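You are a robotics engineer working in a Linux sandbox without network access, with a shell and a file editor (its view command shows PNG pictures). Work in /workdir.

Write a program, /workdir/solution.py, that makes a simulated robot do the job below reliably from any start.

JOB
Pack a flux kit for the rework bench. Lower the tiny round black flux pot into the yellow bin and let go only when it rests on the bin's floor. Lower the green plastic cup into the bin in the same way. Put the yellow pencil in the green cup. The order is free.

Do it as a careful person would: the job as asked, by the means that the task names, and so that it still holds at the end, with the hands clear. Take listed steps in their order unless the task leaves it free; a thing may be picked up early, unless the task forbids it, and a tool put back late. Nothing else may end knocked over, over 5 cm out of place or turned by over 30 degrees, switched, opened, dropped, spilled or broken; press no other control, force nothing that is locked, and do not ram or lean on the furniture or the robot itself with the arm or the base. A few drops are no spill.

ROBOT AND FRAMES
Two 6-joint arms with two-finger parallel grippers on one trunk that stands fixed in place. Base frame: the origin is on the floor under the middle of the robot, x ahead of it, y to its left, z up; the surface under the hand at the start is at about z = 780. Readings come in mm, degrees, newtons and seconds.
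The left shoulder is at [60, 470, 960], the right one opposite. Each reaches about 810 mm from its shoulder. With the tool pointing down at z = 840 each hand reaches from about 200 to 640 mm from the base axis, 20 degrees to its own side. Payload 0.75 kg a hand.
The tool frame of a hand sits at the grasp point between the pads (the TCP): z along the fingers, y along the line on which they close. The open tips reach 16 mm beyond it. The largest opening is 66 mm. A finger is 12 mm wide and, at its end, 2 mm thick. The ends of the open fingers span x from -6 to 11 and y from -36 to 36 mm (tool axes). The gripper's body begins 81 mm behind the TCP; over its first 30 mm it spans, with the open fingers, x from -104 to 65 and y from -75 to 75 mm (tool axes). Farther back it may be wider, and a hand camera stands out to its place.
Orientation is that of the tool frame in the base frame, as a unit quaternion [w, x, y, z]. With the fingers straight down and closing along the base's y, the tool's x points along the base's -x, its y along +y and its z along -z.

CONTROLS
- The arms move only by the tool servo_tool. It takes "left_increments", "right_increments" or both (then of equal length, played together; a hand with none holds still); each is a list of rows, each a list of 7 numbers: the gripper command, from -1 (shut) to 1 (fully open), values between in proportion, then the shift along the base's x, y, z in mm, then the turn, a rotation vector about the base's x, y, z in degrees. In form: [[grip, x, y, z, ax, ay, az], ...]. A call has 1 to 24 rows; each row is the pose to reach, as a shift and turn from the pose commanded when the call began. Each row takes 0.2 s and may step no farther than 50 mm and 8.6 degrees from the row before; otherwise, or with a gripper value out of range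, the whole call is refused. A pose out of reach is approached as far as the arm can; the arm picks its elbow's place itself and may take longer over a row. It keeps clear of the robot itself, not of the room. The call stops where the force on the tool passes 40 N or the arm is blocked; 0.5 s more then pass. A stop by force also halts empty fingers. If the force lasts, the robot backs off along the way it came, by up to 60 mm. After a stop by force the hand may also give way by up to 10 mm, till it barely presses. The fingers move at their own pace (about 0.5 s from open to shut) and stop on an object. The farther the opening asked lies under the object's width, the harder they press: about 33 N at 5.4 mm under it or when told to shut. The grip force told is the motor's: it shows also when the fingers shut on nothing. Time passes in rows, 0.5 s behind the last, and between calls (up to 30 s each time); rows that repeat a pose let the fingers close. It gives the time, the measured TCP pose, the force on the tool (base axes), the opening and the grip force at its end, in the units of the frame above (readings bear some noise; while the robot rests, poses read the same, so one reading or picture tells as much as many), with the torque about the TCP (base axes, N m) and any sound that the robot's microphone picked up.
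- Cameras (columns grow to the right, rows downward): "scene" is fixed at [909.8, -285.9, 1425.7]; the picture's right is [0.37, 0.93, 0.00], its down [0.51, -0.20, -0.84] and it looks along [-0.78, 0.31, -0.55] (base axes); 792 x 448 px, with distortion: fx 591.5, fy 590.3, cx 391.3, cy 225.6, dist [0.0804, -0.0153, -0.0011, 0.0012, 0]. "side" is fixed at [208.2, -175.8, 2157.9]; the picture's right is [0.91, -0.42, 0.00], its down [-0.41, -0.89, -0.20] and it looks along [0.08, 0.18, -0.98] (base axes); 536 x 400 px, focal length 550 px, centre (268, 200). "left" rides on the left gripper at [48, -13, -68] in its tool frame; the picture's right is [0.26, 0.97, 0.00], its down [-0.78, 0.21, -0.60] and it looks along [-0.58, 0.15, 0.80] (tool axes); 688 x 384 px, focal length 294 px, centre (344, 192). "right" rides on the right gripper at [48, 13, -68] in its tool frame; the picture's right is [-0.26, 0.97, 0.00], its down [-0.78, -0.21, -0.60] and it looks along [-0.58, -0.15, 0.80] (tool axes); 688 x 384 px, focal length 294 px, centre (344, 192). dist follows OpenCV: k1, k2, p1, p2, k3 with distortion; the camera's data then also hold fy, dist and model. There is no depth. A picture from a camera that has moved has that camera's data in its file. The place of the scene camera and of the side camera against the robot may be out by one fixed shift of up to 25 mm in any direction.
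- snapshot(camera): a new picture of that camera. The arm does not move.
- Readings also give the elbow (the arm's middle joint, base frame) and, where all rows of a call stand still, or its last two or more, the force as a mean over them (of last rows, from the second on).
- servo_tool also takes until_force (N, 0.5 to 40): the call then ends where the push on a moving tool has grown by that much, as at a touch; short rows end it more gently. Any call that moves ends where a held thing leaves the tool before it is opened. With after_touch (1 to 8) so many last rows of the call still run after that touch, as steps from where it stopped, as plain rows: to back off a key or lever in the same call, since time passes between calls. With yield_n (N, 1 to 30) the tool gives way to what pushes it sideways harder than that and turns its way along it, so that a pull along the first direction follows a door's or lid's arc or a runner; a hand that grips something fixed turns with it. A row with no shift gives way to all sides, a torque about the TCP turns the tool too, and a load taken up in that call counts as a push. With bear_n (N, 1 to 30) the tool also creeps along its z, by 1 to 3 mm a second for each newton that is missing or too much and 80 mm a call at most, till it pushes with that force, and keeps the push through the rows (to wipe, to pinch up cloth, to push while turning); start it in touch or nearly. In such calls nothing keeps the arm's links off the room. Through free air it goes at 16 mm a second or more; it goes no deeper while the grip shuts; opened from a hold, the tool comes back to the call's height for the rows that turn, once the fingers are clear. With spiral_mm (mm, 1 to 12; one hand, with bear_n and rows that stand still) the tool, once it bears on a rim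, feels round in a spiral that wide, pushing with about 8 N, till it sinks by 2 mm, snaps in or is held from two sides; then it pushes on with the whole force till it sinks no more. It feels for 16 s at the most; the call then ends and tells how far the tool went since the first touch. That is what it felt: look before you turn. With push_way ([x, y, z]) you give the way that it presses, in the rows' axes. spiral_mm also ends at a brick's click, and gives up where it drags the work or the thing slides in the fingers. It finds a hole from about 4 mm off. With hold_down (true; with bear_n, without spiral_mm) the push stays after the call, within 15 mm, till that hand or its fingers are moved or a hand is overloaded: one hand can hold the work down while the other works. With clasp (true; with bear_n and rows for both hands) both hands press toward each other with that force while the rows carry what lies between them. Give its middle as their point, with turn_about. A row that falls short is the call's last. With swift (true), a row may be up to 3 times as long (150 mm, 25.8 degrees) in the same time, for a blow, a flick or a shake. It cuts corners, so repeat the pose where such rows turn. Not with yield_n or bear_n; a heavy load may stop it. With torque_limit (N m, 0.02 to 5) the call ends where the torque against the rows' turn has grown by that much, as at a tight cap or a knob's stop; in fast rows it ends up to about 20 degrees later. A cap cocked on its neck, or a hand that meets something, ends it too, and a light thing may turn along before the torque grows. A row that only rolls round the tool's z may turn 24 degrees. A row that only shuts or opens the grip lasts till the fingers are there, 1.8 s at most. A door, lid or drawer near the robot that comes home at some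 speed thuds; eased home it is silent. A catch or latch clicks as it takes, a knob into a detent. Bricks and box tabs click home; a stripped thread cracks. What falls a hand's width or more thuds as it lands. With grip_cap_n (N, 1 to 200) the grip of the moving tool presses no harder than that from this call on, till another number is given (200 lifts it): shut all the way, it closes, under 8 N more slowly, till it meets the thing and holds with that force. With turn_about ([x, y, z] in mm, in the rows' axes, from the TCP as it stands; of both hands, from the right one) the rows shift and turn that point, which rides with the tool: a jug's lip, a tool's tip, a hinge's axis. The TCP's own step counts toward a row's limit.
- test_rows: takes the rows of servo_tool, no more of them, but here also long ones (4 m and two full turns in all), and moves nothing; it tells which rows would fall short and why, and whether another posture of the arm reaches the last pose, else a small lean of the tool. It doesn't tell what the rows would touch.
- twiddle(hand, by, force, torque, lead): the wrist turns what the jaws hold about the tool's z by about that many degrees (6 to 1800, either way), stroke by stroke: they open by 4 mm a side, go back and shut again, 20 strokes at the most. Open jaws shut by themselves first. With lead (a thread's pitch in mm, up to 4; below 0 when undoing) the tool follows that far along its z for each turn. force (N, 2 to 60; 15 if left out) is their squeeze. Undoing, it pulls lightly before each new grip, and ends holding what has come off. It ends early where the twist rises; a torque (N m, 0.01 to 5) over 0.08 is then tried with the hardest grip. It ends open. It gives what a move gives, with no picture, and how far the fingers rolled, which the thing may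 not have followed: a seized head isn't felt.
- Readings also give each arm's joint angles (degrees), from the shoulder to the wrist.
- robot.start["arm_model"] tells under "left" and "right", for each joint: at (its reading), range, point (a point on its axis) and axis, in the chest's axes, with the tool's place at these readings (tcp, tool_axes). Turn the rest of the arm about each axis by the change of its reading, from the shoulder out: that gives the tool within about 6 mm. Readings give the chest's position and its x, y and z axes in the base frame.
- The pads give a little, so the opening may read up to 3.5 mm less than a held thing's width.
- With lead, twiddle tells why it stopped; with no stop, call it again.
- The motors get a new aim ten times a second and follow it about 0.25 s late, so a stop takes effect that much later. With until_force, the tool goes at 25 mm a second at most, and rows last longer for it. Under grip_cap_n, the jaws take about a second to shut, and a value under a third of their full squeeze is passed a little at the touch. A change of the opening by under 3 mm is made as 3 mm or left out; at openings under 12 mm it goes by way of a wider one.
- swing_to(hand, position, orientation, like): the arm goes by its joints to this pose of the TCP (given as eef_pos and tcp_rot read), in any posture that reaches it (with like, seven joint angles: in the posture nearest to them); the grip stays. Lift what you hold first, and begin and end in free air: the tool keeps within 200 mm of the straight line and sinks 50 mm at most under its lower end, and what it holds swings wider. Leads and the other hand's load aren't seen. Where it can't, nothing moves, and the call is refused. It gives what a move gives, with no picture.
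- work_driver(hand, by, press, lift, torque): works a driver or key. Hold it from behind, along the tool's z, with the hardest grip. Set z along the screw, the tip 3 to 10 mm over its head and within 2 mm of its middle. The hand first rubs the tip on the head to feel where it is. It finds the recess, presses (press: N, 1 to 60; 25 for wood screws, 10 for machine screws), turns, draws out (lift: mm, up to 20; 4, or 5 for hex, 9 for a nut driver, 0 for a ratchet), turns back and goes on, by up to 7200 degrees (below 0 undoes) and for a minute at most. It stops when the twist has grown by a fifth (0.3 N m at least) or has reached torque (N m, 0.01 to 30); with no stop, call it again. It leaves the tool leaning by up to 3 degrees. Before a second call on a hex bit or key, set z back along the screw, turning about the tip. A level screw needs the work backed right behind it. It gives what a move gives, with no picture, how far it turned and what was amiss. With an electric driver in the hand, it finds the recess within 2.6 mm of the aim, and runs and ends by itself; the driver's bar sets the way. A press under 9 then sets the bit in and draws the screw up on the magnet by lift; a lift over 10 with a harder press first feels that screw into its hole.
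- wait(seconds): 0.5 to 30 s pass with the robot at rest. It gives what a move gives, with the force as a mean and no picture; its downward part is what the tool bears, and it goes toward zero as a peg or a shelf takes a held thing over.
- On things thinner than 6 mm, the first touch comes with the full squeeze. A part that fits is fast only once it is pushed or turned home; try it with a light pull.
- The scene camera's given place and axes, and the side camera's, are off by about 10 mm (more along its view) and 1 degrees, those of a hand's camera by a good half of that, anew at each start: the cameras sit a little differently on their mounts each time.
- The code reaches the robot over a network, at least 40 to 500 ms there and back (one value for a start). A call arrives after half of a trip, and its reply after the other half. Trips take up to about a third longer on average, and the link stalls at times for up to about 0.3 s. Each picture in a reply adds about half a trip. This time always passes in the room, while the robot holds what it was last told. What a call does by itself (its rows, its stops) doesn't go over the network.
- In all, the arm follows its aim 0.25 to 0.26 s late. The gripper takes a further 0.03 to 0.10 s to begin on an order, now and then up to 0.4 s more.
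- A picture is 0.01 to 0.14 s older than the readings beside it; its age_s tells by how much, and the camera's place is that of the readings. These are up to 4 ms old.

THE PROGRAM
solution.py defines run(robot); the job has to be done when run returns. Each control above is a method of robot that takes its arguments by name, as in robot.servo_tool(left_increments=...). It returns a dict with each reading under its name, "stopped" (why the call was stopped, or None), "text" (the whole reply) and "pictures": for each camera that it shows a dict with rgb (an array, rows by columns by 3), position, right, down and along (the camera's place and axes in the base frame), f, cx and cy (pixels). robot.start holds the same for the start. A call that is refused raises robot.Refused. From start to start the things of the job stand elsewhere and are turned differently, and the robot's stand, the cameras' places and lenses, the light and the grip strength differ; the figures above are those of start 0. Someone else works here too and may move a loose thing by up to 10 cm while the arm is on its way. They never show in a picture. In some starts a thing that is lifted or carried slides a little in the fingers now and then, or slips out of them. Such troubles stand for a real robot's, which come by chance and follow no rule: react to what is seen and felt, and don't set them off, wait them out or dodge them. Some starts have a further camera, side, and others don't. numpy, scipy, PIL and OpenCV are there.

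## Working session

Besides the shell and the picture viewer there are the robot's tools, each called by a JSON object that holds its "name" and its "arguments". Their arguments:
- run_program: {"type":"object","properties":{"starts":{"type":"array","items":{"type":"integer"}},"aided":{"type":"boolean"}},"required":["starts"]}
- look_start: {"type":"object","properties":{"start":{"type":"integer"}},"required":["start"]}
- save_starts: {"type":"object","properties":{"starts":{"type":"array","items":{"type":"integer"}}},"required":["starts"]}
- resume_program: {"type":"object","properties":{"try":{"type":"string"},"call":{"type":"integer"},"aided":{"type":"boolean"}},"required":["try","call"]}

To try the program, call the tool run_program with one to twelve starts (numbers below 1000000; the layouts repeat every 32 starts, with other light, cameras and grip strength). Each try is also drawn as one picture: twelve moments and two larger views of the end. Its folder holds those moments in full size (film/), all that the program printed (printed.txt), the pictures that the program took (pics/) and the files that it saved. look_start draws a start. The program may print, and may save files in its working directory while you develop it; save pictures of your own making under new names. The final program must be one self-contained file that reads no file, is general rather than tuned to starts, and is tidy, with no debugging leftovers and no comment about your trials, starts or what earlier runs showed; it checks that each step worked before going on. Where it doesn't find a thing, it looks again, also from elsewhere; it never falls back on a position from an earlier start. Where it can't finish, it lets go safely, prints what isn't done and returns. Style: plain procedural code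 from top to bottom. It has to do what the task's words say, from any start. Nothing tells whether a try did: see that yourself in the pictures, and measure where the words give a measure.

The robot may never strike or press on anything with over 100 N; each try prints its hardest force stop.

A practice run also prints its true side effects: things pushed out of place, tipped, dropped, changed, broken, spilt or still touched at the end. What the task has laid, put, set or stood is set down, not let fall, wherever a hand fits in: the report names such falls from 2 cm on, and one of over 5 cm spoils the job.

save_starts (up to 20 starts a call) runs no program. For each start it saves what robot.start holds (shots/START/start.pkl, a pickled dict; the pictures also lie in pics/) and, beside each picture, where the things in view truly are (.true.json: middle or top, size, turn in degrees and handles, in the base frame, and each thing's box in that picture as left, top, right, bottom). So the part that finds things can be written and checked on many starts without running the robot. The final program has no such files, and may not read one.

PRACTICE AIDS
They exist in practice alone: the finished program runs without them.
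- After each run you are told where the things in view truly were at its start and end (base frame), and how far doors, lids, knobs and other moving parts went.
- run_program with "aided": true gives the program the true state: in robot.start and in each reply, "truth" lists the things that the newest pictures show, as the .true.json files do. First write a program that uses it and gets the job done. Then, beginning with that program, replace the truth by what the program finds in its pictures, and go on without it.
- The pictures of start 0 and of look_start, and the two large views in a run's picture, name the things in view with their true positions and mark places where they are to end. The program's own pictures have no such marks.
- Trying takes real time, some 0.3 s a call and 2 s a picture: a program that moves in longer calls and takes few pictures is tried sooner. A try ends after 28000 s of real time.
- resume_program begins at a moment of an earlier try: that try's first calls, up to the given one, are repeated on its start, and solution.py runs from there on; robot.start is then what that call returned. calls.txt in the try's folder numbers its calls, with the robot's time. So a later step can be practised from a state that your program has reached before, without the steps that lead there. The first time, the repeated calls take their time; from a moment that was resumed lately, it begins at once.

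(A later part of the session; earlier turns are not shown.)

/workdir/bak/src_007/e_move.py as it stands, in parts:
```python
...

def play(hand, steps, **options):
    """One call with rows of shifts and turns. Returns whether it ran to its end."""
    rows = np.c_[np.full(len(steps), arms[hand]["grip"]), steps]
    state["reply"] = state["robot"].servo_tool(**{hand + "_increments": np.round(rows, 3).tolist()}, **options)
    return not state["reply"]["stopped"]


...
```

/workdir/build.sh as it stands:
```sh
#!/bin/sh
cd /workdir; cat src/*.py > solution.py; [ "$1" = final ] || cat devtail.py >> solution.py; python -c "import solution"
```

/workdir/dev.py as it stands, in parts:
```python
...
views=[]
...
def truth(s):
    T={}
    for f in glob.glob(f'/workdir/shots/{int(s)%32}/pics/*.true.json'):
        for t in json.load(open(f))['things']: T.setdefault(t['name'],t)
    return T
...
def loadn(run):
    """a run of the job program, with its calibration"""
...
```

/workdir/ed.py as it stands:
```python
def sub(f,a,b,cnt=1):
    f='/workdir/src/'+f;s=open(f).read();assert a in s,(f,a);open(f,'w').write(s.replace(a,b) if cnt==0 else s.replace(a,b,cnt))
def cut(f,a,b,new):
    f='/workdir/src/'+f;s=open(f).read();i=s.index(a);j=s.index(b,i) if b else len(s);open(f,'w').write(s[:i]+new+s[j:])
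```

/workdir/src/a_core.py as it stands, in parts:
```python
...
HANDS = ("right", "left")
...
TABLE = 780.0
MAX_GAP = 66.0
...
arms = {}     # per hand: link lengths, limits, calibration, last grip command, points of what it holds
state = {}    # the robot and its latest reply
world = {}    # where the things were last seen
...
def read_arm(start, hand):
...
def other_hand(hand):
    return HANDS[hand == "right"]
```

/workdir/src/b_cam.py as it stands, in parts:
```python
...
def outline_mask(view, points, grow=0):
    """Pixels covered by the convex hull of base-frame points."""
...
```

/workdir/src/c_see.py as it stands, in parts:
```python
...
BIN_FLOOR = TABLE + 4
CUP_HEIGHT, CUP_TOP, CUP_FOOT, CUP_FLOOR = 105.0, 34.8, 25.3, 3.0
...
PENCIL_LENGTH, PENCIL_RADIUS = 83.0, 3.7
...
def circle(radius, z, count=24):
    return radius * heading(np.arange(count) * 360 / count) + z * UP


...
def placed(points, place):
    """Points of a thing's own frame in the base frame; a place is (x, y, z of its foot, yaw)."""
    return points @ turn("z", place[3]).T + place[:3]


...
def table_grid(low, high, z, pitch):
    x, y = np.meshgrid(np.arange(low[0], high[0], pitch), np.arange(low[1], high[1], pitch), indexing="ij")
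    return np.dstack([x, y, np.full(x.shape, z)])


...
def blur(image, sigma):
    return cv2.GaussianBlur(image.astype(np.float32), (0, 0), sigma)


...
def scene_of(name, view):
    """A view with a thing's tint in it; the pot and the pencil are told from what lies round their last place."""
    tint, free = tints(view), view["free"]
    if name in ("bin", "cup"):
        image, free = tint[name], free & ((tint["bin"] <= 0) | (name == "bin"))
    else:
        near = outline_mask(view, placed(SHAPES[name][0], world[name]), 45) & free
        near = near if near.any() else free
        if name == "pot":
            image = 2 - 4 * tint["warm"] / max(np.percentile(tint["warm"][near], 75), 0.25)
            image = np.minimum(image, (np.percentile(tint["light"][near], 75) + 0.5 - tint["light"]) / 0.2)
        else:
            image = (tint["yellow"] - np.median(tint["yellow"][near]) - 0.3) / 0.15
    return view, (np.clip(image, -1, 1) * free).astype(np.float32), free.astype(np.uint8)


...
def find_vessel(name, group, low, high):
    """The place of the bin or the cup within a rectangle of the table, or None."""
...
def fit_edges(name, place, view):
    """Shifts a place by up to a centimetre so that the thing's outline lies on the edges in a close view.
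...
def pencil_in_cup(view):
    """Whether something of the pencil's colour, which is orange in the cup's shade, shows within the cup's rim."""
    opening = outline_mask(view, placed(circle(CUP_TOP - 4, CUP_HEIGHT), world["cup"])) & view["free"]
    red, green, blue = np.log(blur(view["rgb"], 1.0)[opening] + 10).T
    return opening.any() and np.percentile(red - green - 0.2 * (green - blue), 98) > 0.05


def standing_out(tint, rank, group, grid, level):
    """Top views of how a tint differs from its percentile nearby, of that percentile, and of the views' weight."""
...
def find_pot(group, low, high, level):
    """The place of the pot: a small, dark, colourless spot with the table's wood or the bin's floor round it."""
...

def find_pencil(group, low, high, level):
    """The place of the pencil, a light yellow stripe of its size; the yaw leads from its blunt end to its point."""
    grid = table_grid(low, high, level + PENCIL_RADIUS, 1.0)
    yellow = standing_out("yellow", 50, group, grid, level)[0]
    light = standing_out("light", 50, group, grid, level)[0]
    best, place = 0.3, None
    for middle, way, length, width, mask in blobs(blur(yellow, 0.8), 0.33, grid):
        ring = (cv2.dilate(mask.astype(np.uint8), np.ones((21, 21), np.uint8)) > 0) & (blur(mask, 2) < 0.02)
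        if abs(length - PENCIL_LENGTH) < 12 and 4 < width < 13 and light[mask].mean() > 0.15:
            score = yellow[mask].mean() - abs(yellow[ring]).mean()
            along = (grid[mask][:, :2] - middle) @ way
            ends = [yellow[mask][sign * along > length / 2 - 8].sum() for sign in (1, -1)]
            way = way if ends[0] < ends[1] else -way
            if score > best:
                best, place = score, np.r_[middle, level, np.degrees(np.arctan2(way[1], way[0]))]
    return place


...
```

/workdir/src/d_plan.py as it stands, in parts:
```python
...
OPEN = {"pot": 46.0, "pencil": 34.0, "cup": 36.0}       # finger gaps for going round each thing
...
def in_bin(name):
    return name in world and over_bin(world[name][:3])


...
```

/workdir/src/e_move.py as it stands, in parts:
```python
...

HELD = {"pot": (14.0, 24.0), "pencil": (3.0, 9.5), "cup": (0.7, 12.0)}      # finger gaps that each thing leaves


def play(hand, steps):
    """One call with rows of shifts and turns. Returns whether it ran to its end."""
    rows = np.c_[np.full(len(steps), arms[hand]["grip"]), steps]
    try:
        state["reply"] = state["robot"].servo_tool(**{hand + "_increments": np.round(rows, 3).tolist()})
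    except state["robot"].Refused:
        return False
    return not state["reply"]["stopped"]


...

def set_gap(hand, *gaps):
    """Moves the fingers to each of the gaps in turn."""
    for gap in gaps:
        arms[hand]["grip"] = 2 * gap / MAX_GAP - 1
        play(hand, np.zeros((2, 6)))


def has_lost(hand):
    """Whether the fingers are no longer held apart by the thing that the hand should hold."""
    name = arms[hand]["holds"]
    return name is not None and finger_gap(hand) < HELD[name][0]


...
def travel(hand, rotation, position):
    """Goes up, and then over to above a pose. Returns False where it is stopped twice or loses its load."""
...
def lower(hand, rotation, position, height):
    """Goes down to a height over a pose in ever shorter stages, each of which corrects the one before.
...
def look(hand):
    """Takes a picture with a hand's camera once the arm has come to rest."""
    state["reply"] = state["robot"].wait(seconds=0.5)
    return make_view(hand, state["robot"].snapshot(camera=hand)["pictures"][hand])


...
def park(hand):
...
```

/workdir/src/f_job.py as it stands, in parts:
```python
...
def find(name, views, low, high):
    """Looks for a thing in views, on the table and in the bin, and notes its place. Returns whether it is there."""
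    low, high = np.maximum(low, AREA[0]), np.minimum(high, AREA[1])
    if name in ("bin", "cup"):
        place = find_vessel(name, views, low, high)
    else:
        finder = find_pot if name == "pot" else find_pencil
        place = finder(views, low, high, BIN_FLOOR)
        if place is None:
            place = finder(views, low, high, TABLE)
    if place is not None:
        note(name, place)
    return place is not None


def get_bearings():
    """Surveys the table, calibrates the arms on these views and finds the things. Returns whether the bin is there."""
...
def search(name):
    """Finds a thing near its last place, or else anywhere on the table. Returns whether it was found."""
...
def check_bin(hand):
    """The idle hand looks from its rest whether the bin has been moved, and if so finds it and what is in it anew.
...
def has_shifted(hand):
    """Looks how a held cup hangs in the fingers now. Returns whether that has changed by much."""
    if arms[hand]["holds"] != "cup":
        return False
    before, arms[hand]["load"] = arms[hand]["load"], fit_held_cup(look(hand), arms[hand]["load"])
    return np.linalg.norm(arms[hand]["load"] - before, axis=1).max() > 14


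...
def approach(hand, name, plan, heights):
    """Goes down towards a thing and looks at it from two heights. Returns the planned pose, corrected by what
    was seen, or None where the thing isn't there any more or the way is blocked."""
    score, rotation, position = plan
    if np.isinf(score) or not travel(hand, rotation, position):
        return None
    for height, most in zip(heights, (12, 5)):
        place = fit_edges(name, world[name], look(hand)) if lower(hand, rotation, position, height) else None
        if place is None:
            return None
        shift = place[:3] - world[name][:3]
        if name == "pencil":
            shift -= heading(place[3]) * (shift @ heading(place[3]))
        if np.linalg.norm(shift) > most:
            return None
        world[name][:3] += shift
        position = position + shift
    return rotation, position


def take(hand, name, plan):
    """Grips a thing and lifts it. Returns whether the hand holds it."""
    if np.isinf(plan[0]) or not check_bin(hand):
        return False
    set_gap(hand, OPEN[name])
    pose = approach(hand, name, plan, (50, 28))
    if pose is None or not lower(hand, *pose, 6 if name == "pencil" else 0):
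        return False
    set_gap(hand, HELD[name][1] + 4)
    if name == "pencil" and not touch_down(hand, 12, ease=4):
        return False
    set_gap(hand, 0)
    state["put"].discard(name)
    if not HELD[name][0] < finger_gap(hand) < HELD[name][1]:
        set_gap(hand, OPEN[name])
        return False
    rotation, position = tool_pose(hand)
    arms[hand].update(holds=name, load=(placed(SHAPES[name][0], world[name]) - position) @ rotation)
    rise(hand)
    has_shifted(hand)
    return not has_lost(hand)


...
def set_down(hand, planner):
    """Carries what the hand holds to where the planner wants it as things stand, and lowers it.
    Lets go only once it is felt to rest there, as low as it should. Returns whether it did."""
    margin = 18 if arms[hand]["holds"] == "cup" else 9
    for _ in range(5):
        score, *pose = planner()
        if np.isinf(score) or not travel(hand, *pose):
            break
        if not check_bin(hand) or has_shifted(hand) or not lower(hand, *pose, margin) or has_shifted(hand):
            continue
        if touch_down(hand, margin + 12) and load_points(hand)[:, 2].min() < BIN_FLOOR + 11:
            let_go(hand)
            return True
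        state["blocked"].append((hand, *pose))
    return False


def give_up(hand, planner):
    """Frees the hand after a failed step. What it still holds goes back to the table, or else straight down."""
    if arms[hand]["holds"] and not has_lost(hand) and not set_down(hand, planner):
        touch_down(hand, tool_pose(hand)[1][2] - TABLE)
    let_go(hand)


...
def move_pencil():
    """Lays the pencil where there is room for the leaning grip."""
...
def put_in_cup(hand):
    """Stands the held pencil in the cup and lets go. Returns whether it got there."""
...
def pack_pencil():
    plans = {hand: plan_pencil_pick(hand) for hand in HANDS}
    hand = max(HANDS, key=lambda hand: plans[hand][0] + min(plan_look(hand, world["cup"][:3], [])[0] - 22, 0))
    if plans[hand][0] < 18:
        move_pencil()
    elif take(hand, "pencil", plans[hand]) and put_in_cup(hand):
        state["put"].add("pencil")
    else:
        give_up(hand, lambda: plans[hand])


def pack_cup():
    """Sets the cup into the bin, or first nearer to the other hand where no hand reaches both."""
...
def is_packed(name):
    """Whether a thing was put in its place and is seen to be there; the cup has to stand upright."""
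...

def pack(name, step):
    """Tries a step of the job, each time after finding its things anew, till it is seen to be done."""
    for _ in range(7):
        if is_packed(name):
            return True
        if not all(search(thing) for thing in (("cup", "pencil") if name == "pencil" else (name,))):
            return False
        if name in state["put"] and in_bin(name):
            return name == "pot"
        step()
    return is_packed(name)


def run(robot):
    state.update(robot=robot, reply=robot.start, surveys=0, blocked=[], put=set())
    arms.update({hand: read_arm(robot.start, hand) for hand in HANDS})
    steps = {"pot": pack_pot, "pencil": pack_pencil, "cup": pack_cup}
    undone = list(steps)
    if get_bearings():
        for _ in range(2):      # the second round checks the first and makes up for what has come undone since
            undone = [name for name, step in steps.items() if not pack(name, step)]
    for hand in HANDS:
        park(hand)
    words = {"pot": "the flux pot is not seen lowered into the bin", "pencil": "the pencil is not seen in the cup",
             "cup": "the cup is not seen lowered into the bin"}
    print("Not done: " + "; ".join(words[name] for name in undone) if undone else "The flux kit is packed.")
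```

```bash
cd /workdir && cat src/a_core.py src/b_cam.py; cat t33.py; cat ev.py; cat ed.py; cat dev.py; cat exptail2.py; ls; ls runs 2>/dev/null | tail
```

```text
"""Pack a flux kit: flux pot and green cup into the yellow bin, pencil into the cup.

Units are mm and degrees, in the base frame. A pose is a pair (rotation matrix, position).
"""
import itertools

import cv2
import numpy as np
from scipy.ndimage import map_coordinates, percentile_filter
from scipy.optimize import least_squares, minimize
from scipy.spatial.transform import Rotation

HANDS = ("right", "left")
JOINTS = [0, 1, 3, 4, 5, 6]          # the six real joints among the seven that are read
UP = np.array([0.0, 0.0, 1.0])
TABLE = 780.0
MAX_GAP = 66.0
NOTHING = np.zeros((0, 3))

arms = {}     # per hand: link lengths, limits, calibration, last grip command, points of what it holds
state = {}    # the robot and its latest reply
world = {}    # where the things were last seen


# ---------------------------------------------------------------- kinematics

def turn(axis, degrees):
    """Rotation matrices about the x, y or z axis; degrees may be an array."""
    vector = np.radians(np.asarray(degrees, float))[..., None] * np.eye(3)["xyz".index(axis)]
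    return Rotation.from_rotvec(vector.reshape(-1, 3)).as_matrix().reshape(vector.shape + (3,))


def facing(yaw, pitch=0.0, roll=0.0):
    """Tool orientation: fingers down, leaning back by pitch about the closing line, turned by yaw."""
    return turn("z", yaw) @ turn("y", pitch) @ turn("x", roll) @ np.diag([-1.0, 1.0, -1.0])


def unit(vector):
    return vector / np.linalg.norm(vector, axis=-1, keepdims=True)


def heading(degrees):
    return turn("z", degrees)[..., 0]


def read_arm(start, hand):
    model = start["arm_model"][hand]
    point = np.array(model["point"])
    upper = point[3] - point[1]
    return {"sign": model["axis"][0][2],
            "shoulder": point[1] + np.round(start["chest position"]),
            "upper": np.linalg.norm(upper),
            "bend": np.degrees(np.arccos(unit(upper)[2])) - model["at"][1],
            "fore": np.linalg.norm(point[5] - point[3]),
            "hand": np.linalg.norm(model["tcp"] - point[5]),
            "limits": np.array(model["range"])[JOINTS],
            "offsets": np.zeros(6), "mount": np.zeros(6), "grip": 1.0, "holds": None, "load": NOTHING}


def forward(hand, joints):
    """Tool poses for joint angles."""
    arm, q = arms[hand], np.moveaxis(np.asarray(joints, float), -1, 0)
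    plane = turn("z", arm["sign"] * q[0])
    upper = plane @ turn("y", q[1] + arm["bend"])
    fore = plane @ turn("y", q[1] + q[2] - 90)
    tool = fore @ turn("x", arm["sign"] * q[3]) @ turn("y", q[4]) @ turn("x", arm["sign"] * q[5]) @ turn("y", 90)
    return tool, (arm["shoulder"] + arm["upper"] * upper[..., 2] + arm["fore"] * fore[..., 0]
                  + arm["hand"] * tool[..., 2])


def inverse(hand, rotation, position):
    """Joint angles for tool poses, and the room left to the limits of joints and reach."""
    arm = arms[hand]
    wrist = position - arm["hand"] * rotation[..., 2] - arm["shoulder"]
    span, a, b = np.linalg.norm(wrist, axis=-1), arm["upper"], arm["fore"]
    azimuth = np.degrees(np.arctan2(wrist[..., 1], wrist[..., 0]))
    lean = np.degrees(np.arccos(wrist[..., 2] / span)
                      - np.arccos(np.clip((a * a + span ** 2 - b * b) / (2 * a * span), -1, 1)))
    fold = np.degrees(np.arccos(np.clip((span ** 2 - a * a - b * b) / (2 * a * b), -1, 1)))
    fore = turn("z", azimuth) @ turn("y", lean + fold - 90)
    m = np.swapaxes(fore, -1, -2) @ rotation @ turn("y", -90)
    joints = np.stack([arm["sign"] * azimuth, lean - arm["bend"], fold + arm["bend"],
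                       arm["sign"] * np.degrees(np.arctan2(m[..., 1, 0], -m[..., 2, 0])),
                       np.degrees(np.arccos(np.clip(m[..., 0, 0], -1, 1))),
                       arm["sign"] * np.degrees(np.arctan2(m[..., 0, 1], m[..., 0, 2]))], -1)
    read = joints - arm["offsets"]
    room = np.minimum(read - arm["limits"][:, 0], arm["limits"][:, 1] - read).min(-1)
    return joints, np.minimum.reduce([room, joints[..., 4] - 15, (a + b - span) / 2])


def corrected(hand, joints, rotation, position, offsets):
    """Poses reckoned from the motors, moved to where the joints' zero offsets truly put them."""
    told_rotation, told_position = forward(hand, joints)
    true_rotation, true_position = forward(hand, joints + offsets)
    change = true_rotation @ np.swapaxes(told_rotation, -1, -2)
    return change @ rotation, true_position + np.einsum("...ij,...j->...i", change, position - told_position)


def read_joints(hand):
    return np.array(state["reply"][hand + "_joint angles"])[JOINTS]


def read_pose(hand):
    w, x, y, z = state["reply"][hand + "_tcp_rot"]
    return Rotation.from_quat([x, y, z, w]).as_matrix(), np.array(state["reply"][hand + "_eef_pos"])


def tool_pose(hand):
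    return corrected(hand, read_joints(hand), *read_pose(hand), arms[hand]["offsets"])


def finger_gap(hand):
    return state["reply"][hand + "_finger_gap"]


def other_hand(hand):
    return HANDS[hand == "right"]


# ---------------------------------------------------------------- hand cameras and self-calibration

# Cross-sections of a finger: z along the tool, its span in x, inner and outer face from the pad plane.
FINGER = np.array([[16, -2, 8.5, 0, 2], [10, -4, 10, 0, 4], [3, -6.5, 11.5, 0.5, 7], [-3, -8.5, 13, 1, 9.5],
                   [-10, -11, 15, 1, 13], [-18, -15, 18, 1, 18], [-26, -20, 22, 2, 23], [-34, -24, 26, 2, 27],
                   [-46, -29, 29, 3, 29], [-60, -25, 25, 3, 28], [-72, -20, 20, 3, 27]])
# Points on the outline of a fingertip as its camera sees it: x, distance from the pad plane, z.
TIP_OUTLINE = np.array([[x, -0.25, 16] for x in (0.3, 3.3, 6.3)]
                       + [[-1.73 - 0.324 * k, -0.25 + 0.085 * k, 16 - k] for k in (2, 6, 10, 14)]
                       + [[8.28 + 0.217 * k, 0.89 + 0.39 * k, 16 - k] for k in (2, 6, 10, 14)])


def finger_corners(gap, side):
    return np.array([[x, side * (gap / 2 + y), z] for z, x0, x1, y0, y1 in FINGER
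                     for x in (x0, x1) for y in (y0, y1)])


def seated(rotation, position, mount):
    return rotation @ Rotation.from_rotvec(mount[:3], degrees=True).as_matrix(), position + rotation @ mount[3:]


def camera_pose(view, calibration=None):
    """True pose of the camera of a view; its columns are the picture's right, down and along."""
    arm = arms[view["hand"]]
    offsets, mount = calibration or (arm["offsets"], arm["mount"])
    return seated(*corrected(view["hand"], view["joints"], *view["told"], offsets), mount)


def project(view, points):
    """Pixels of base-frame points, and their depths."""
    rotation, position = view["pose"]
    local = (points - position) @ rotation
    return local[..., :2] / np.maximum(local[..., 2:], 5.0) * view["f"] + view["centre"], local[..., 2]


def sample(image, pixels, mode="nearest"):
    return map_coordinates(image, np.moveaxis(pixels, -1, 0)[::-1], order=1, mode=mode)


def outline_mask(view, points, grow=0):
    """Pixels covered by the convex hull of base-frame points."""
    mask = np.zeros(view["rgb"].shape[:2], np.uint8)
    pixels, depth = project(view, points)
    if (depth > 5).any():
        hull = cv2.convexHull(np.round(np.clip(pixels, -6000, 6000) * 8).astype(np.int32))
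        cv2.fillConvexPoly(mask, hull, 1, shift=3)
    if grow:
        mask = cv2.dilate(mask, cv2.getStructuringElement(cv2.MORPH_ELLIPSE, (2 * grow + 1,) * 2))
    return mask > 0


def place_view(view, margin=7):
    """Works out where a view was taken from and which of its pixels the fingers leave free."""
    hand = view["hand"]
    view["pose"] = camera_pose(view)
    view["tool"] = rotation, position = corrected(hand, view["joints"], *view["read"], arms[hand]["offsets"])
    left, right = (outline_mask(view, position + finger_corners(view["gap"], side) @ rotation.T, margin)
                   for side in (-1, 1))
    view["free"] = ~(left | right)


def make_view(hand, picture):
    view = {"hand": hand, "rgb": np.asarray(picture["rgb"], np.uint8), "f": picture["f"],
            "centre": np.array([picture["cx"], picture["cy"]]) - 0.5,
            "told": (np.array([picture["right"], picture["down"], picture["along"]]).T,
                     np.array(picture["position"])),
            "joints": read_joints(hand), "read": read_pose(hand), "gap": finger_gap(hand)}
    place_view(view)
    return view


def match_views(group):
    """Rows of (view, other view, x, y, other x, other y): sight lines to one spot, in camera axes."""
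    sift, matcher = cv2.SIFT_create(1500, contrastThreshold=0.012), cv2.BFMatcher()
    spots = []
    for view in group:
        free = cv2.erode(view["free"].astype(np.uint8), np.ones((25, 25), np.uint8))
        keys, notes = sift.detectAndCompute(cv2.cvtColor(view["rgb"], cv2.COLOR_RGB2GRAY), free)
        pixels = np.array([key.pt for key in keys]).reshape(-1, 2) - 0.25
        spots.append(((pixels - view["centre"]) / view["f"], notes))
    rows = [np.zeros((0, 6))]
    for (i, (here, notes)), (j, (there, others)) in itertools.combinations(enumerate(spots), 2):
        if min(len(here), len(there)) < 12:
            continue
        pairs = np.array([(best.queryIdx, best.trainIdx) for best, second in matcher.knnMatch(notes, others, k=2)
                          if best.distance < 0.75 * second.distance])
        if len(pairs) < 12:
            continue
        a, b = here[pairs[:, 0]], there[pairs[:, 1]]
        _, fits = cv2.findEssentialMat(a, b, np.eye(3), cv2.RANSAC, 0.999, 1.2 / group[i]["f"])
        if fits is not None and fits.sum() >= 10:
            rows.append(np.c_[np.tile([i, j], (len(a), 1)), a, b][fits.ravel() > 0])
    return np.vstack(rows)


def finger_outline(group):
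    """Signed distance in pixels from the outline of the fingers, which are dark in all views."""
    red = np.percentile([view["rgb"][..., 0] for view in group], 70, axis=0)
    dark = (red < np.percentile(red, [25, 60]).mean()).astype(np.uint8)
    outside, inside = (cv2.distanceTransform(mask, cv2.DIST_L2, 5) for mask in (1 - dark, dark))
    return cv2.GaussianBlur(outside - inside, (0, 0), 0.8)


def softened(errors, scale):
    """Errors whose squares grow only slowly beyond the scale, so that outliers count little."""
    return np.sign(errors) * scale * np.sqrt(np.log1p((errors / scale) ** 2))


def calibrate(views):
    """Fits the joints' zero offsets and the cameras' seats so that the sight lines of all views meet,
    meet on the table where they show it, and the fingertips appear where they are seen.
    Returns the number of matches that bear this out."""
    groups = [[view for view in views if view["hand"] == hand] for hand in HANDS]
    matches = match_views(groups[0] + groups[1])
    if len(matches) < 60:
        return 0
    which = matches[:, :2].astype(int).T
    sights = unit(np.stack([np.c_[matches[:, k:k + 2], np.ones(len(matches))] for k in (2, 4)]))
    stacks = [{"hand": hand, "joints": np.array([view["joints"] for view in group]),
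               "told": [np.array([view["told"][k] for view in group]) for k in (0, 1)]}
              for hand, group in zip(HANDS, groups)]
    outlines = [finger_outline(group) for group in groups]
    spread = np.r_[np.tile([2, 0.5, 0.5, 3, 3, 3, 0.4, 0.4, 0.4, 5, 5, 5], 2), 0.5]

    def misses(x):
        poses = [camera_pose(stack, (y[:6], y[6:])) for stack, y in zip(stacks, x[:24].reshape(2, 12))]
        rotation, position = (np.concatenate(part) for part in zip(*poses))
        (a, b), (p, q) = np.einsum("knij,knj->kni", rotation[which], sights), position[which]
        normal = np.cross(a, b)
        square = np.maximum((normal ** 2).sum(1), 1e-6)
        s, t = ((np.cross(q - p, d) * normal).sum(1) / square for d in (b, a))
        pixel = np.maximum(np.hypot(s, t), 150.0) / views[0]["f"]
        height = (p + s[:, None] * a + q + t[:, None] * b)[:, 2] / 2 - TABLE - x[24]
        return ((q - p) * normal).sum(1) / np.sqrt(square) / pixel, height, np.sqrt(square) / pixel

    def tip_misses(view, outline, mount):
        tips = np.vstack([(TIP_OUTLINE + [0, view["gap"] / 2, 0]) * [1, side, 1] for side in (-1, 1)])
        seat = dict(view, pose=seated(*view["told"], mount))
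        return sample(outline, project(seat, view["read"][1] + tips @ view["read"][0].T)[0])

    def residuals(x, flat, scale):
        miss, height, weight = misses(x)
        tips = [tip_misses(group[0], outline, y[6:])
                for group, outline, y in zip(groups, outlines, x[:24].reshape(2, 12))]
        return np.r_[softened(np.r_[miss, (height * weight)[flat]], scale),
                     2 * softened(np.concatenate(tips), 2 * scale), 2 * x / spread]

    x, flat = np.zeros(25), np.zeros(len(matches), bool)
    for scale, band in ((8, 0), (2, 0), (0.8, 8), (0.6, 3), (0.6, 2), (0.6, 0)):
        x = least_squares(residuals, x, args=(flat, scale), x_scale=spread, ftol=1e-5, max_nfev=25).x
        miss, height, weight = misses(x)
        near = (abs(miss) < 1.5) & (weight > 0.1)
        if band and near.any():
            levels = np.arange(-band, band + 0.1, 0.5) if band > 3 else np.zeros(1)
            level = max(levels, key=lambda z: (abs(height[near] - z) < 2.0).sum())
            flat = near & (abs(height - level) < min(band, 3))
    for hand, y in zip(HANDS, x[:24].reshape(2, 12)):
        arms[hand]["offsets"], arms[hand]["mount"] = y[:6], y[6:]
    for view in views:
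        place_view(view)
    return int((abs(miss) < 1).sum())
# replays the find() calls for a thing with the current detectors
from dev import *
name=sys.argv[2];full={'pot':'flux pot','pencil':'pencil','cup':'plastic cup','bin':'parts bin'}[name]
from multiprocessing import Pool
def job(run):
    L,E=loadn(run);out=[];N=E['notes']
    # views in the order of their numbers
    for i,n in enumerate(N):
        if n['f']!='find' or n['a'][0]!=name: continue
        nums=[int(a[4:]) for a in n['a'][1]]
        vs=[views[k] for k in nums]
        world.clear();world.update({k:v.copy() for k,v in n['world'].items()})
        if len(vs)>=18 and n['c0']<60: world.pop(name,None)
        t=time.process_time();ok=find(name,vs,*n['a'][2:4]);t=time.process_time()-t
        T=[v['truth'][full] for v in vs if full in v['truth']]
        e=np.linalg.norm(world[name][:2]-n['world'][name][:2]) if ok and name in n['world'] else -1
        out.append(f"{n['c0']}:{len(vs)}v {'T' if n['r'] else 'F'}>{'T' if ok else 'F'}"+(f" d{e:.0f}" if e>2 else '')+(f' cpu{t:.0f}' if t>8 else '')+('' if T else '(unseen)'))
    return run.split('/')[-1]+' '+' | '.join(out)
with Pool(2) as p:
    for s in p.imap(job,sorted(glob.glob('/workdir/runs/'+sys.argv[1]))): print(s)
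# notable true events of aided runs: things that move while not held, or slide in the hand; failed steps
from dev import *
def events(run):
    L=pickle.load(open(run+'/log.pkl','rb'));E=pickle.load(open(run+'/end.pkl','rb'))
    arms.update(E['arms']);last={};out=[];prev=None;N=E['notes']
    def where(k):
        return '/'.join(n['f'] for n in N if n['c0']<=k<n.get('c1',1e9) and n['f'] not in('glide','pack'))
    for n in N:
        if n['f']=='calibrate': out.append((0,f"calib {n['r']}")) if n['r']<400 else 0
        elif n['f']=='bin_has_moved':
            if n.get('r'): out.append((n['c0'],f"bin_has_moved {n['debug']}"))
        elif n['f']=='has_shifted':
            if n.get('r'): out.append((n['c0'],'cup SHIFTED'))
        elif 'c1' not in n: out.append((n['c0'],'UNFINISHED '+n['f']))
        elif (n['r'] is False or n['r'] is np.False_ or (n['r'] is None and n['f'] in('fit_edges','approach','locate'))) and n['f'] not in('glide','pack_pencil','pack_cup','pack_pot','give_up','move_pencil','take','approach','has_shifted','find') and not(n['f']=='is_packed' and n['c0']==n['c1']):
            out.append((n['c0'],f"FAIL {n['f']} {[a for a in n['a'] if isinstance(a,str)]} {np.round(np.hstack(n['debug']),2) if n['debug'] and n['f'] in('fit_edges','pencil_in_cup') else ''}"))
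        if n['f']=='lower' and n.get('r') and n['a'][3]<20:
            e=n['pose'][1]-n['a'][2]-UP*n['a'][3]
            if np.hypot(*e[:2])>3.5 or abs(e[2])>4.5: out.append((n['c1']-1,f"{where(n['c0'])} h={n['a'][3]} err {e.round(1)}"))
    for k,(name,kw,d) in enumerate(L):
        if isinstance(d,str): out.append((k,d[:150]));continue
        if 'left_eef_pos' not in d: continue
        state['reply']=d
        if d.get('stopped'): out.append((k,f"{where(k)} STOP {d['stopped'][:110]}"))
        snd=[l for l in d.get('text','').split('\n') if 'sound' in l or 'heard' in l]
        if snd: out.append((k,f"{snd}"))
        T=d.get('truth') or [];T=T['things'] if isinstance(T,dict) else T
        for t in T:
            nm=t['name'].split()[-1]
            if t['name'] not in('parts bin','flux pot','plastic cup','pencil','glue box'): continue
            c=np.array(t['centre']);rel={h:(c-tool_pose(h)[1])@tool_pose(h)[0] for h in HANDS}
            held=[h for h in HANDS if np.linalg.norm(rel[h])<90 and finger_gap(h)<23 and not(nm=='cup' and 'pack_pencil' in where(k)) and not(nm=='pencil' and c[2]>815 and ('pack_cup' in where(k) or 'let_go' in where(k))) and nm not in('bin','box') and (nm=='pot')==(finger_gap(h)>15.5)]
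            if nm in last:
                c0,rel0,held0,t0,k0,R0=last[nm]
                if held and held0:
                    h=held[0];turned=np.degrees(Rotation.from_matrix(tool_pose(h)[0]@R0[h].T).magnitude())
                    if np.linalg.norm(rel[h]-rel0[h])>4+0.25*turned or abs(t['tilt']-t0['tilt'])>8+turned and nm!='pencil': out.append((k,f"{where(k)}: {nm} in hand {rel0[h].round()}->{rel[h].round()} tilt {t0['tilt']}->{t['tilt']} gap {finger_gap(h)}"))
                elif nm=='pencil' and c[2]>815 and ('pack_cup' in where(k) or np.linalg.norm(c-c0)<19): pass
                elif nm=='cup' and 'take/set_gap' in where(k) and np.linalg.norm(c-c0)<9 and t['tilt']<10: pass
                elif nm=='pencil' and 'put_in_cup/let_go' in where(k) and abs(c[2]-820)<4 and c0[2]<850: pass
                elif np.linalg.norm(c-c0)>(9 if nm=='cup' and 'let_go' in where(k) else 2.5) or abs(c[2]-c0[2])>3.5 or abs(t['tilt']-t0['tilt'])>8 and nm!='pencil':
                    out.append((k,f"{where(k)}: {nm} {c0.astype(int).tolist()}->{c.astype(int).tolist()} yaw {t0['yaw']:.0f}->{t['yaw']:.0f} tilt {t0['tilt']}->{t['tilt']}"+(f' (last seen {k0})' if k-k0>2 else '')))
            last[nm]=(c,rel,held,t,k,{h:tool_pose(h)[0] for h in HANDS})
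    return [f'  {k} {s}' for k,s in sorted(out,key=lambda x:x[0])]
for r in sys.argv[1:]:
    for run in sorted(glob.glob('/workdir/runs/'+r)):
        print('\n'.join([run.split('/')[-1]]+events(run)))
def sub(f,a,b,cnt=1):
    f='/workdir/src/'+f;s=open(f).read();assert a in s,(f,a);open(f,'w').write(s.replace(a,b) if cnt==0 else s.replace(a,b,cnt))
def cut(f,a,b,new):
    f='/workdir/src/'+f;s=open(f).read();i=s.index(a);j=s.index(b,i) if b else len(s);open(f,'w').write(s[:i]+new+s[j:])
import glob,pickle,time,sys,json
for _f in sorted(glob.glob('/workdir/src/*.py')): exec(compile(open(_f).read(),_f,'exec'))
views=[]
np.set_printoptions(precision=2,suppress=True,linewidth=200)
def load_old(run):
    L=pickle.load(open(run+'/log.pkl','rb'));st=L[0][1];views.clear();world.clear()
    for h in HANDS: arms[h]=read_arm(st,h)
    for tag,d in L:
        if tag=='snap':
            for h in HANDS:
                if h in d['pictures']:
                    state['reply']=d['reading'];views.append(make_view(h,d['pictures'][h]))
    return L
def tile(ims,cols,out='v/a.png',scale=1):
    ims=[cv2.resize(i,None,fx=scale,fy=scale,interpolation=cv2.INTER_AREA if scale<1 else cv2.INTER_CUBIC) if scale!=1 else i for i in ims]
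    ims=[np.dstack([i]*3) if i.ndim==2 else i for i in ims]
    h=max(i.shape[0] for i in ims);w=max(i.shape[1] for i in ims);rows=(len(ims)+cols-1)//cols
    M=np.zeros((rows*h,cols*w,3),np.uint8)
    for k,i in enumerate(ims): M[k//cols*h:k//cols*h+i.shape[0],k%cols*w:k%cols*w+i.shape[1]]=i
    cv2.imwrite(out,M[...,::-1])
def load(run):
    L=pickle.load(open(run+'/log.pkl','rb'));st=L[0][2];views.clear();world.clear()
    for h in HANDS: arms[h]=read_arm(st,h)
    state['reply']=st
    for k,(name,kw,d) in enumerate(L):
        if isinstance(d,str): continue
        if name=='snapshot':
            if kw['camera'] in HANDS: views.append(make_view(kw['camera'],d['pictures'][kw['camera']])); views[-1]['call']=k
        elif 'left_eef_pos' in d: state['reply']=d
    return L
def truth(s):
    T={}
    for f in glob.glob(f'/workdir/shots/{int(s)%32}/pics/*.true.json'):
        for t in json.load(open(f))['things']: T.setdefault(t['name'],t)
    return T
def loadc(s):
    cal={}
    for f in ('calA.pkl','calB.pkl'): cal.update(pickle.load(open('/workdir/'+f,'rb')))
    L=load(f'/workdir/runs/006_start{s}')
    for h in HANDS: arms[h]['offsets'],arms[h]['mount']=cal[(s,h)]
    for v in views: place_view(v)
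    return L
STARTS=(0,1,2,5,6,9,12,14,16,18)
def loadn(run):
    """a run of the job program, with its calibration"""
    run=run if '/' in run else '/workdir/runs/'+run
    L=load(run);E=pickle.load(open(run+'/end.pkl','rb'))
    for h in HANDS: arms[h].update(offsets=E['arms'][h]['offsets'],mount=E['arms'][h]['mount'])
    for v in views:
        place_view(v)
        v['truth']={t['name']:t for t in (L[v['call']][2].get('truth') or [])} if not isinstance(L[v['call']][2].get('truth'),dict) else {t['name']:t for t in L[v['call']][2]['truth']['things']}
    state['clutter']=E['clutter'];state['blocked']=[]
    return L,E
def ang(R):
    return np.round(Rotation.from_matrix(R@np.diag([-1.,1,-1])).as_euler('ZYX',degrees=True)).astype(int).tolist()

def _truth(name):
    T=state['reply'].get('truth') or [];T=T['things'] if isinstance(T,dict) else T
    p=[t for t in T if t['name'].split()[-1]==name]
    return p[0] if p else None
def _rel(hand,name):
    t=_truth(name)
    return None if t is None else (round(tool_pose(hand)[1][2]-t['centre'][2]),t['tilt'],finger_gap(hand))
def run(robot):
    state.update(robot=robot, reply=robot.start, surveys=0, blocked=[], put=set())
    arms.update({hand: read_arm(robot.start, hand) for hand in HANDS})
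    globals()['check_bin']=lambda hand:True
    get_bearings()
    for name,hand in (('pot','right'),('cup','left')):
      park(other_hand(hand));out=[]
      for k in range(12):
        if not locate(name,(hand,)): print('not found');break
        state['blocked']=[]
        plan=plan_pot_pick(hand,-22) if name=='pot' else max((plan_cup_pick(hand,rim_pinch(-15,s)) for s in (1,-1)),key=lambda p:p[0])
        ok=take(hand,name,plan);a=_rel(hand,name);held=arms[hand]['holds']
        if ok:
            R,p=tool_pose(hand)
            ok=travel(hand,turn('z',20)@R,p+[30,-90,0]) and travel(hand,R,p)
        b=_rel(hand,name)
        if ok: ok=set_down(hand,lambda:plan)
        if not ok: give_up(hand,lambda:plan)
        out.append(f"{'OK' if ok else 'LOST' if held else 'missed'}{a}{b}{_truth(name) if not ok else ''}".replace(' ',''))
      print(name,' '.join(out))
a.txt
b.txt
ba.py
ba2.py
bak
build.sh
cal0.pkl
calA.pkl
calB.pkl
camerr.py
col.pkl
dev.py
devtail.py
ed.py
ev.py
exptail.py
exptail2.py
fing.pkl
fit1.py
fit2.py
fit3.py
fit4.py
fit5.py
geo.py
head.py
held.pkl
kin.py
lag.py
mont.py
pics
runs
shots
show.py
solution.py
src
start0
summ.py
t1.py
t10.py
t11.py
t12.py
t13.py
t14.py
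t15.py
t16.py
t17.py
t18.py
t19.py
t2.py
t20.py
t21.py
t22.py
t23.py
t24.py
t25.py
t25b.py
t26.py
t27.py
t28.py
t29.py
t3.py
t30.py
t31.py
t32.py
t33.py
t34.py
t35.py
t4.py
t5.py
t6.py
t7.py
t8.py
t9.py
td.py
tl.py
tr.py
v
w0.pkl
w1.pkl
w12.pkl
w14.pkl
w16.pkl
w18.pkl
w2.pkl
w5.pkl
w6.pkl
w9.pkl
016_start18
016_start33
016_start35
016_start36
016_start38
016_start5
016_start9
017_start17
017_start35
017_start38
```

```bash
cd /workdir && cp -r src bak/src_pre18 && cat > e1.py <<'EOF'
from ed import *
# gentle grip
sub('e_move.py','''def play(hand, steps):
    """One call with rows of shifts and turns. Returns whether it ran to its end."""
    rows = np.c_[np.full(len(steps), arms[hand]["grip"]), steps]
    try:
        state["reply"] = state["robot"].servo_tool(**{hand + "_increments": np.round(rows, 3).tolist()})''','''def play(hand, steps, **options):
    """One call with rows of shifts and turns. Returns whether it ran to its end."""
    rows = np.c_[np.full(len(steps), arms[hand]["grip"]), steps]
    try:
        state["reply"] = state["robot"].servo_tool(**{hand + "_increments": np.round(rows, 3).tolist()}, **options)''')
cut('e_move.py','def set_gap','def has_lost','''def set_gap(hand, gap, **options):
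    arms[hand]["grip"] = 2 * gap / MAX_GAP - 1
    play(hand, np.zeros((2, 6)), **options)


''')
sub('e_move.py','''# finger gaps that each thing leaves
''','''# finger gaps that each thing leaves
SQUEEZE = {"pot": 200, "pencil": 12, "cup": 200}       # caps on the grip force; a hard grip would flip the pencil away
''')
sub('f_job.py','set_gap(hand, 0)','set_gap(hand, 0, grip_cap_n=SQUEEZE[name])')
# bin checks
sub('f_job.py','''    score, rotation, position = plan
    if np.isinf(score) or not travel(hand, rotation, position):
        return None
    for height, most in zip(heights, (12, 5)):
        place = fit_edges(name, world[name], look(hand)) if lower(hand, rotation, position, height) else None
        if place is None:
''','''    score, rotation, position = plan
    park(other_hand(hand))
    if np.isinf(score) or not travel(hand, rotation, position):
        return None
    for height, most in zip(heights, (12, 5)):
        if not (check_bin(hand) and lower(hand, rotation, position, height)):
            return None
        place = fit_edges(name, world[name], look(hand))
        if place is None:
''')
sub('f_job.py','''    if np.isinf(plan[0]) or not check_bin(hand):
        return False
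    set_gap(hand, OPEN[name])''','''    set_gap(hand, OPEN[name])''')
sub('f_job.py','''        if not check_bin(hand) or has_shifted(hand) or not lower(hand, *pose, margin) or has_shifted(hand):
            continue
''','''        lowered = not has_shifted(hand) and all(check_bin(hand) and lower(hand, *pose, h) for h in (60, margin))
        if not lowered or has_shifted(hand) or not check_bin(hand):
            continue
''')
sub('f_job.py','''    if name in ("bin", "cup"):
        place = find_vessel(name, views, low, high)
    else:
        finder = find_pot if name == "pot" else find_pencil
        place = finder(views, low, high, BIN_FLOOR)
        if place is None:
            place = finder(views, low, high, TABLE)
''','''    if name == "pencil":
        place = find_pencil(views, low, high)
    elif name == "pot":
        place = find_pot(views, low, high, BIN_FLOOR)
        place = find_pot(views, low, high, TABLE) if place is None else place
    else:
        place = find_vessel(name, views, low, high)
''')
sub('f_job.py','"""Looks for a thing in views, on the table and in the bin, and notes its place. Returns whether it is there."""','"""Looks for a thing in views, within a rectangle of the table, and notes its place. Returns whether it is there."""')
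sub('c_see.py','def find_pencil(group, low, high, level):','def find_pencil(group, low, high):')
sub('c_see.py','''    grid = table_grid(low, high, level + PENCIL_RADIUS, 1.0)
    yellow = standing_out("yellow", 50, group, grid, level)[0]
    light = standing_out("light", 50, group, grid, level)[0]
''','''    grid = table_grid(low, high, TABLE + PENCIL_RADIUS, 1.0)
    yellow = standing_out("yellow", 50, group, grid, TABLE)[0]
    light = standing_out("light", 50, group, grid, TABLE)[0]
''')
sub('c_see.py','np.r_[middle, level, np.degrees(np.arctan2(way[1], way[0]))]','np.r_[middle, TABLE, np.degrees(np.arctan2(way[1], way[0]))]')
sub('f_job.py','''    if plans[hand][0] < 18:
        move_pencil()
    elif take(hand, "pencil", plans[hand]) and put_in_cup(hand):
        state["put"].add("pencil")
    else:
        give_up(hand, lambda: plans[hand])
''','''    if plans[hand][0] < 18:
        move_pencil()
        return
    if take(hand, "pencil", plans[hand]):
        state["put"].add("pencil")      # even if it slips out on the way, it may end up in the cup
        if put_in_cup(hand):
            return
    give_up(hand, lambda: plans[hand])
''')
cut('f_job.py','def pack(name, step):',None,'''def pack(name, step):
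    """Tries a step of the job, each time after finding its things anew. Returns whether it is seen to be done."""
    for _ in range(8):
        if is_packed(name):
            return True
        found = all(search(thing) for thing in (("cup", "pencil") if name == "pencil" else (name,)))
        if not found or (name in state["put"] and in_bin(name)):
            break
        step()
    return is_packed(name)


def run(robot):
    state.update(robot=robot, reply=robot.start, surveys=0, blocked=[], put=set())
    arms.update({hand: read_arm(robot.start, hand) for hand in HANDS})
    pot = pencil = cup = False
    if get_bearings():
        for _ in range(2):      # the second round checks the cup's load and makes up for what is still open
            pot = pot or pack("pot", pack_pot)
            pencil = pack("pencil", pack_pencil)
            cup = pack("cup", pack_cup)
    for hand in HANDS:
        park(hand)
    undone = [words for done, words in ((pot, "the flux pot is not seen lowered into the bin"),
                                        (pencil, "the pencil is not seen in the cup"),
                                        (cup, "the cup is not seen lowered into the bin")) if not done]
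    print("Not done: " + "; ".join(undone) if undone else "The flux kit is packed.")
''')
EOF
python e1.py && ./build.sh && cat > t36.py <<'EOF'
# pencil_in_cup value on empty and filled cups
from dev import *
from multiprocessing import Pool
def val(view):
    opening = outline_mask(view, placed(circle(CUP_TOP - 4, CUP_HEIGHT), world["cup"])) & view["free"]
    red, green, blue = np.log(blur(view["rgb"], 1.0)[opening] + 10).T
    return np.percentile(red - green - 0.2 * (green - blue), 98) if opening.any() else np.nan
def job(run):
    L,E=loadn(run);out={0:[],1:[]}
    for n in E['notes']:
        if n['f']!='find' or n['a'][0]!='cup' or not n['r'] or len(n['a'][1])>3: continue
        v=views[int(n['a'][1][-1][4:])]
        world.clear();world.update({k:x.copy() for k,x in n['world'].items()})
        p=v['truth'].get('pencil');full=bool(p and p['centre'][2]>810)
        out[int(full)].append(round(float(val(v)),2))
    return run.split('/')[-1],out
with Pool(2) as p:
    for s in p.imap(job,sorted(glob.glob('/workdir/runs/'+sys.argv[1]))): print(*s)
EOF
python t36.py '01[012]_*'
```

```text
010_start0 {0: [-0.08, -0.08], 1: [0.17, 0.17, 0.18, 0.18]}
010_start10 {0: [-0.07], 1: [0.17, 0.17, 0.14, 0.14]}
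010_start12 {0: [-0.07], 1: [0.13, 0.14, 0.13, 0.19, 0.18, 0.2]}
010_start5 {0: [-0.03, -0.03, -0.04], 1: [0.2, 0.21, 0.18, 0.19]}
011_start1 {0: [-0.07], 1: [0.17, 0.17, 0.16, 0.16]}
011_start11 {0: [-0.1, -0.1], 1: [0.15, 0.15, 0.2, 0.19]}
011_start13 {0: [-0.09], 1: [0.16, 0.16, 0.19, 0.19]}
011_start14 {0: [-0.09], 1: [0.16, 0.17, 0.12, 0.13]}
011_start15 {0: [-0.1, -0.1], 1: [0.15, 0.15, 0.2, 0.2]}
011_start2 {0: [-0.13], 1: [0.12, 0.13, 0.14, 0.14]}
011_start3 {0: [-0.13], 1: [0.09, 0.09, 0.14, 0.15]}
011_start4 {0: [-0.1], 1: [0.14, 0.13, 0.15, 0.15]}
011_start6 {0: [-0.09, -0.09], 1: [0.15, 0.15, 0.14, 0.15]}
011_start7 {0: [-0.04, -0.05], 1: [0.16, 0.16, 0.15, 0.16]}
011_start8 {0: [-0.08, -0.08, -0.08], 1: [0.17, 0.17, 0.18, 0.18]}
011_start9 {0: [-0.08], 1: [0.18, 0.18, 0.1, 0.1]}
012_start16 {0: [-0.06], 1: [0.15, 0.14, 0.13, 0.13, 0.14]}
012_start17 {0: [-0.09, -0.09], 1: [0.16, 0.16, 0.18, 0.18, 0.18]}
012_start18 {0: [-0.09, -0.08], 1: [0.15, 0.15, 0.15, 0.15, 0.15]}
012_start19 {0: [-0.1], 1: [0.12, 0.13, 0.13, 0.13, 0.13]}
012_start32 {0: [-0.06, -0.07], 1: [0.19, 0.19, 0.18, 0.18, 0.18]}
012_start33 {0: [-0.07], 1: [0.17, 0.17, 0.16, 0.16, 0.16]}
012_start34 {0: [-0.04], 1: [0.2, 0.2, 0.18, 0.17, 0.17]}
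012_start35 {0: [-0.1, -0.11, -0.11], 1: [0.16, 0.16, 0.16, 0.17, 0.16]}
012_start36 {0: [-0.1], 1: [0.12, 0.11, 0.16, 0.16, 0.16]}
012_start37 {0: [-0.06], 1: [0.2, 0.2, 0.14, 0.14, 0.14]}
012_start38 {0: [-0.06, -0.06, -0.06], 1: [0.19, 0.18, 0.16, 0.16, 0.16]}
012_start39 {0: [-0.14], 1: [0.12, 0.11, 0.14, 0.14, 0.14]}
```

```bash
cd /workdir && sed -i 's/98) > 0.05/98) > 0.03/' src/c_see.py && python - <<'EOF'
from dev import *
for s in range(20):
    T=truth(s)
    print(s,{k:np.round(v.get('centre',v.get('top'))[:2]).astype(int).tolist() for k,v in T.items()})
print(truth(0))
EOF
```

```text
0 {'flux pot': [332, -262], 'parts bin': [364, -55], 'plastic cup': [385, 213], 'pencil': [253, 332], 'test jig power switch': [545, 441], 'test jig erase button': [584, 391], 'test jig test button': [584, 435], 'build list': [560, 43], 'glue box': [320, -368], 'test jig flash button': [584, 479], 'wristwatch': [671, 148], 'test jig': [615, 435]}
1 {'flux pot': [505, -410], 'parts bin': [372, -121], 'plastic cup': [389, 97], 'pencil': [355, 288], 'glue box': [370, -418]}
2 {'flux pot': [331, -246], 'parts bin': [366, -83], 'plastic cup': [406, 77], 'pencil': [378, 248], 'glue box': [370, -418]}
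3 {'flux pot': [320, -306], 'parts bin': [415, -122], 'plastic cup': [438, 100], 'pencil': [303, 350], 'glue box': [370, -418], 'test jig power switch': [595, 391]}
4 {'flux pot': [361, -214], 'parts bin': [447, -23], 'plastic cup': [404, 150], 'pencil': [369, 305], 'glue box': [420, -368]}
5 {'flux pot': [456, -379], 'parts bin': [355, -133], 'plastic cup': [350, 90], 'pencil': [256, 325], 'glue box': [320, -418], 'build list': [560, -7], 'antistatic brush': [569, -325], 'top gift box lid': [732, -195], 'circuit board': [540, -400], 'open watch head': [540, -400]}
6 {'flux pot': [313, -256], 'parts bin': [304, -102], 'plastic cup': [292, 91], 'pencil': [250, 331], 'build list': [560, -57], 'test jig power switch': [545, 341], 'test jig erase button': [584, 291]}
7 {'flux pot': [454, -302], 'parts bin': [409, -85], 'plastic cup': [358, 148], 'pencil': [470, 269]}
8 {'flux pot': [388, -273], 'parts bin': [426, -96], 'plastic cup': [370, 156], 'pencil': [480, 226]}
9 {'flux pot': [336, -320], 'parts bin': [372, -111], 'plastic cup': [464, 248], 'pencil': [321, 217], 'test jig power switch': [595, 391]}
10 {'flux pot': [254, -275], 'parts bin': [322, -91], 'plastic cup': [324, 89], 'pencil': [353, 262], 'glue box': [320, -418], 'build list': [560, -7], 'antistatic brush': [569, -325], 'circuit board': [540, -400], 'open watch head': [540, -400], 'top gift box lid': [732, -195]}
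11 {'flux pot': [244, -286], 'parts bin': [331, -31], 'plastic cup': [351, 143], 'pencil': [453, 235], 'test jig power switch': [545, 391], 'test jig erase button': [584, 341], 'build list': [560, -7], 'test jig test button': [584, 385]}
12 {'flux pot': [320, -328], 'parts bin': [365, -145], 'plastic cup': [444, 151], 'pencil': [386, 266]}
13 {'flux pot': [307, -377], 'parts bin': [396, -128], 'plastic cup': [312, 181], 'pencil': [385, 290], 'glue box': [370, -418]}
14 {'flux pot': [458, -173], 'parts bin': [366, -17], 'plastic cup': [392, 157], 'pencil': [420, 385], 'test jig power switch': [595, 391], 'test jig erase button': [634, 341], 'test jig test button': [634, 385], 'test jig flash button': [634, 429]}
15 {'flux pot': [454, -287], 'parts bin': [383, -145], 'plastic cup': [346, 133], 'pencil': [482, 118], 'glue box': [370, -418]}
16 {'flux pot': [312, -285], 'parts bin': [414, 4], 'plastic cup': [311, 192], 'pencil': [399, 229], 'test jig power switch': [595, 441], 'test jig erase button': [634, 391], 'glue box': [370, -368], 'test jig test button': [634, 435], 'build list': [610, 43]}
17 {'flux pot': [457, -254], 'parts bin': [329, -33], 'plastic cup': [391, 160], 'pencil': [263, 311], 'glue box': [320, -368], 'build list': [560, 43]}
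18 {'flux pot': [508, -249], 'parts bin': [439, -76], 'plastic cup': [399, 235], 'pencil': [549, 168]}
19 {'flux pot': [418, -333], 'parts bin': [332, -119], 'plastic cup': [396, 87], 'pencil': [397, 297], 'glue box': [370, -418]}
{'flux pot': {'name': 'flux pot', 'centre': [332.0, -262.0, 789.0], 'size': [21.0, 21.0, 18.0], 'yaw': -106.0, 'tilt': 0, 'foot_top_z': [780.0, 798.0], 'box': [325, 319, 334, 328]}, 'parts bin': {'name': 'parts bin', 'centre': [364.0, -55.0, 843.0], 'size': [150.0, 235.0, 125.0], 'yaw': 159.0, 'tilt': 0, 'foot_top_z': [780.0, 905.0], 'handles': [[404.0, 52.0, 845.0]], 'box': [270, 182, 344, 288]}, 'plastic cup': {'name': 'plastic cup', 'centre': [385.0, 213.0, 833.0], 'size': [70.0, 68.0, 105.0], 'yaw': 149.0, 'tilt': 0, 'foot_top_z': [780.0, 885.0], 'box': [251, 118, 280, 155]}, 'pencil': {'name': 'pencil', 'centre': [253.0, 332.0, 784.0], 'size': [88.0, 8.0, 7.0], 'yaw': -85.0, 'tilt': 0, 'foot_top_z': [780.0, 787.0], 'box': [192, 111, 209, 139]}, 'test jig power switch': {'name': 'test jig power switch', 'centre': [545.0, 441.0, 827.0], 'handles': [[545.0, 441.0, 828.0]], 'moves': 'slides', 'axis': [0.0, -1.0, 0.0], 'now': 0.0, 'shut_open': [0.0, 12.0]}, 'test jig erase button': {'name': 'test jig erase button', 'centre': [584.0, 391.0, 821.0], 'handles': [[584.0, 391.0, 824.0]], 'moves': 'slides', 'axis': [0.0, 0.0, -1.0], 'now': -0.0, 'shut_open': [0.0, 2.0], 'box': [304, 47, 310, 53]}, 'test jig test button': {'name': 'test jig test button', 'centre': [584.0, 435.0, 821.0], 'handles': [[584.0, 435.0, 824.0]], 'moves': 'slides', 'axis': [0.0, 0.0, -1.0], 'now': -0.0, 'shut_open': [0.0, 2.0], 'box': [296, 33, 302, 39]}, 'build list': {'name': 'build list', 'centre': [560.0, 43.0, 780.0], 'corners': [[632.0, 139.0, 780.0], [518.0, 155.0, 780.0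], [489.0, -53.0, 780.0], [603.0, -69.0, 780.0]], 'top_z': 781.0, 'own_corners': [[518.0, 155.0, 780.0], [489.0, -53.0, 780.0], [603.0, -69.0, 780.0], [632.0, 139.0, 780.0]], 'lies_open': 1.0, 'box': [323, 131, 391, 220]}, 'glue box': {'name': 'glue box', 'centre': [320.0, -368.0, 789.0], 'size': [18.0, 20.0, 75.0], 'yaw': -90.0, 'tilt': 90, 'foot_top_z': [780.0, 798.0], 'box': [333, 350, 355, 384]}, 'test jig flash button': {'name': 'test jig flash button', 'centre': [584.0, 479.0, 821.0], 'handles': [[584.0, 479.0, 824.0]], 'moves': 'slides', 'axis': [0.0, 0.0, -1.0], 'now': -0.0, 'shut_open': [0.0, 2.0], 'box': [289, 19, 295, 26]}, 'wristwatch': {'name': 'wristwatch', 'centre': [671.0, 148.0, 802.0], 'size': [58.0, 28.0, 43.0], 'yaw': -90.0, 'tilt': 2, 'foot_top_z': [779.0, 824.0], 'box': [370, 108, 388, 130]}, 'test jig': {'name': 'test jig', 'centre': [615.0, 435.0, 809.0], 'size': [150.0, 200.0, 58.0], 'yaw': -90.0, 'tilt': 0, 'foot_top_z': [780.0, 838.0], 'box': [264, 0, 356, 77]}}
```

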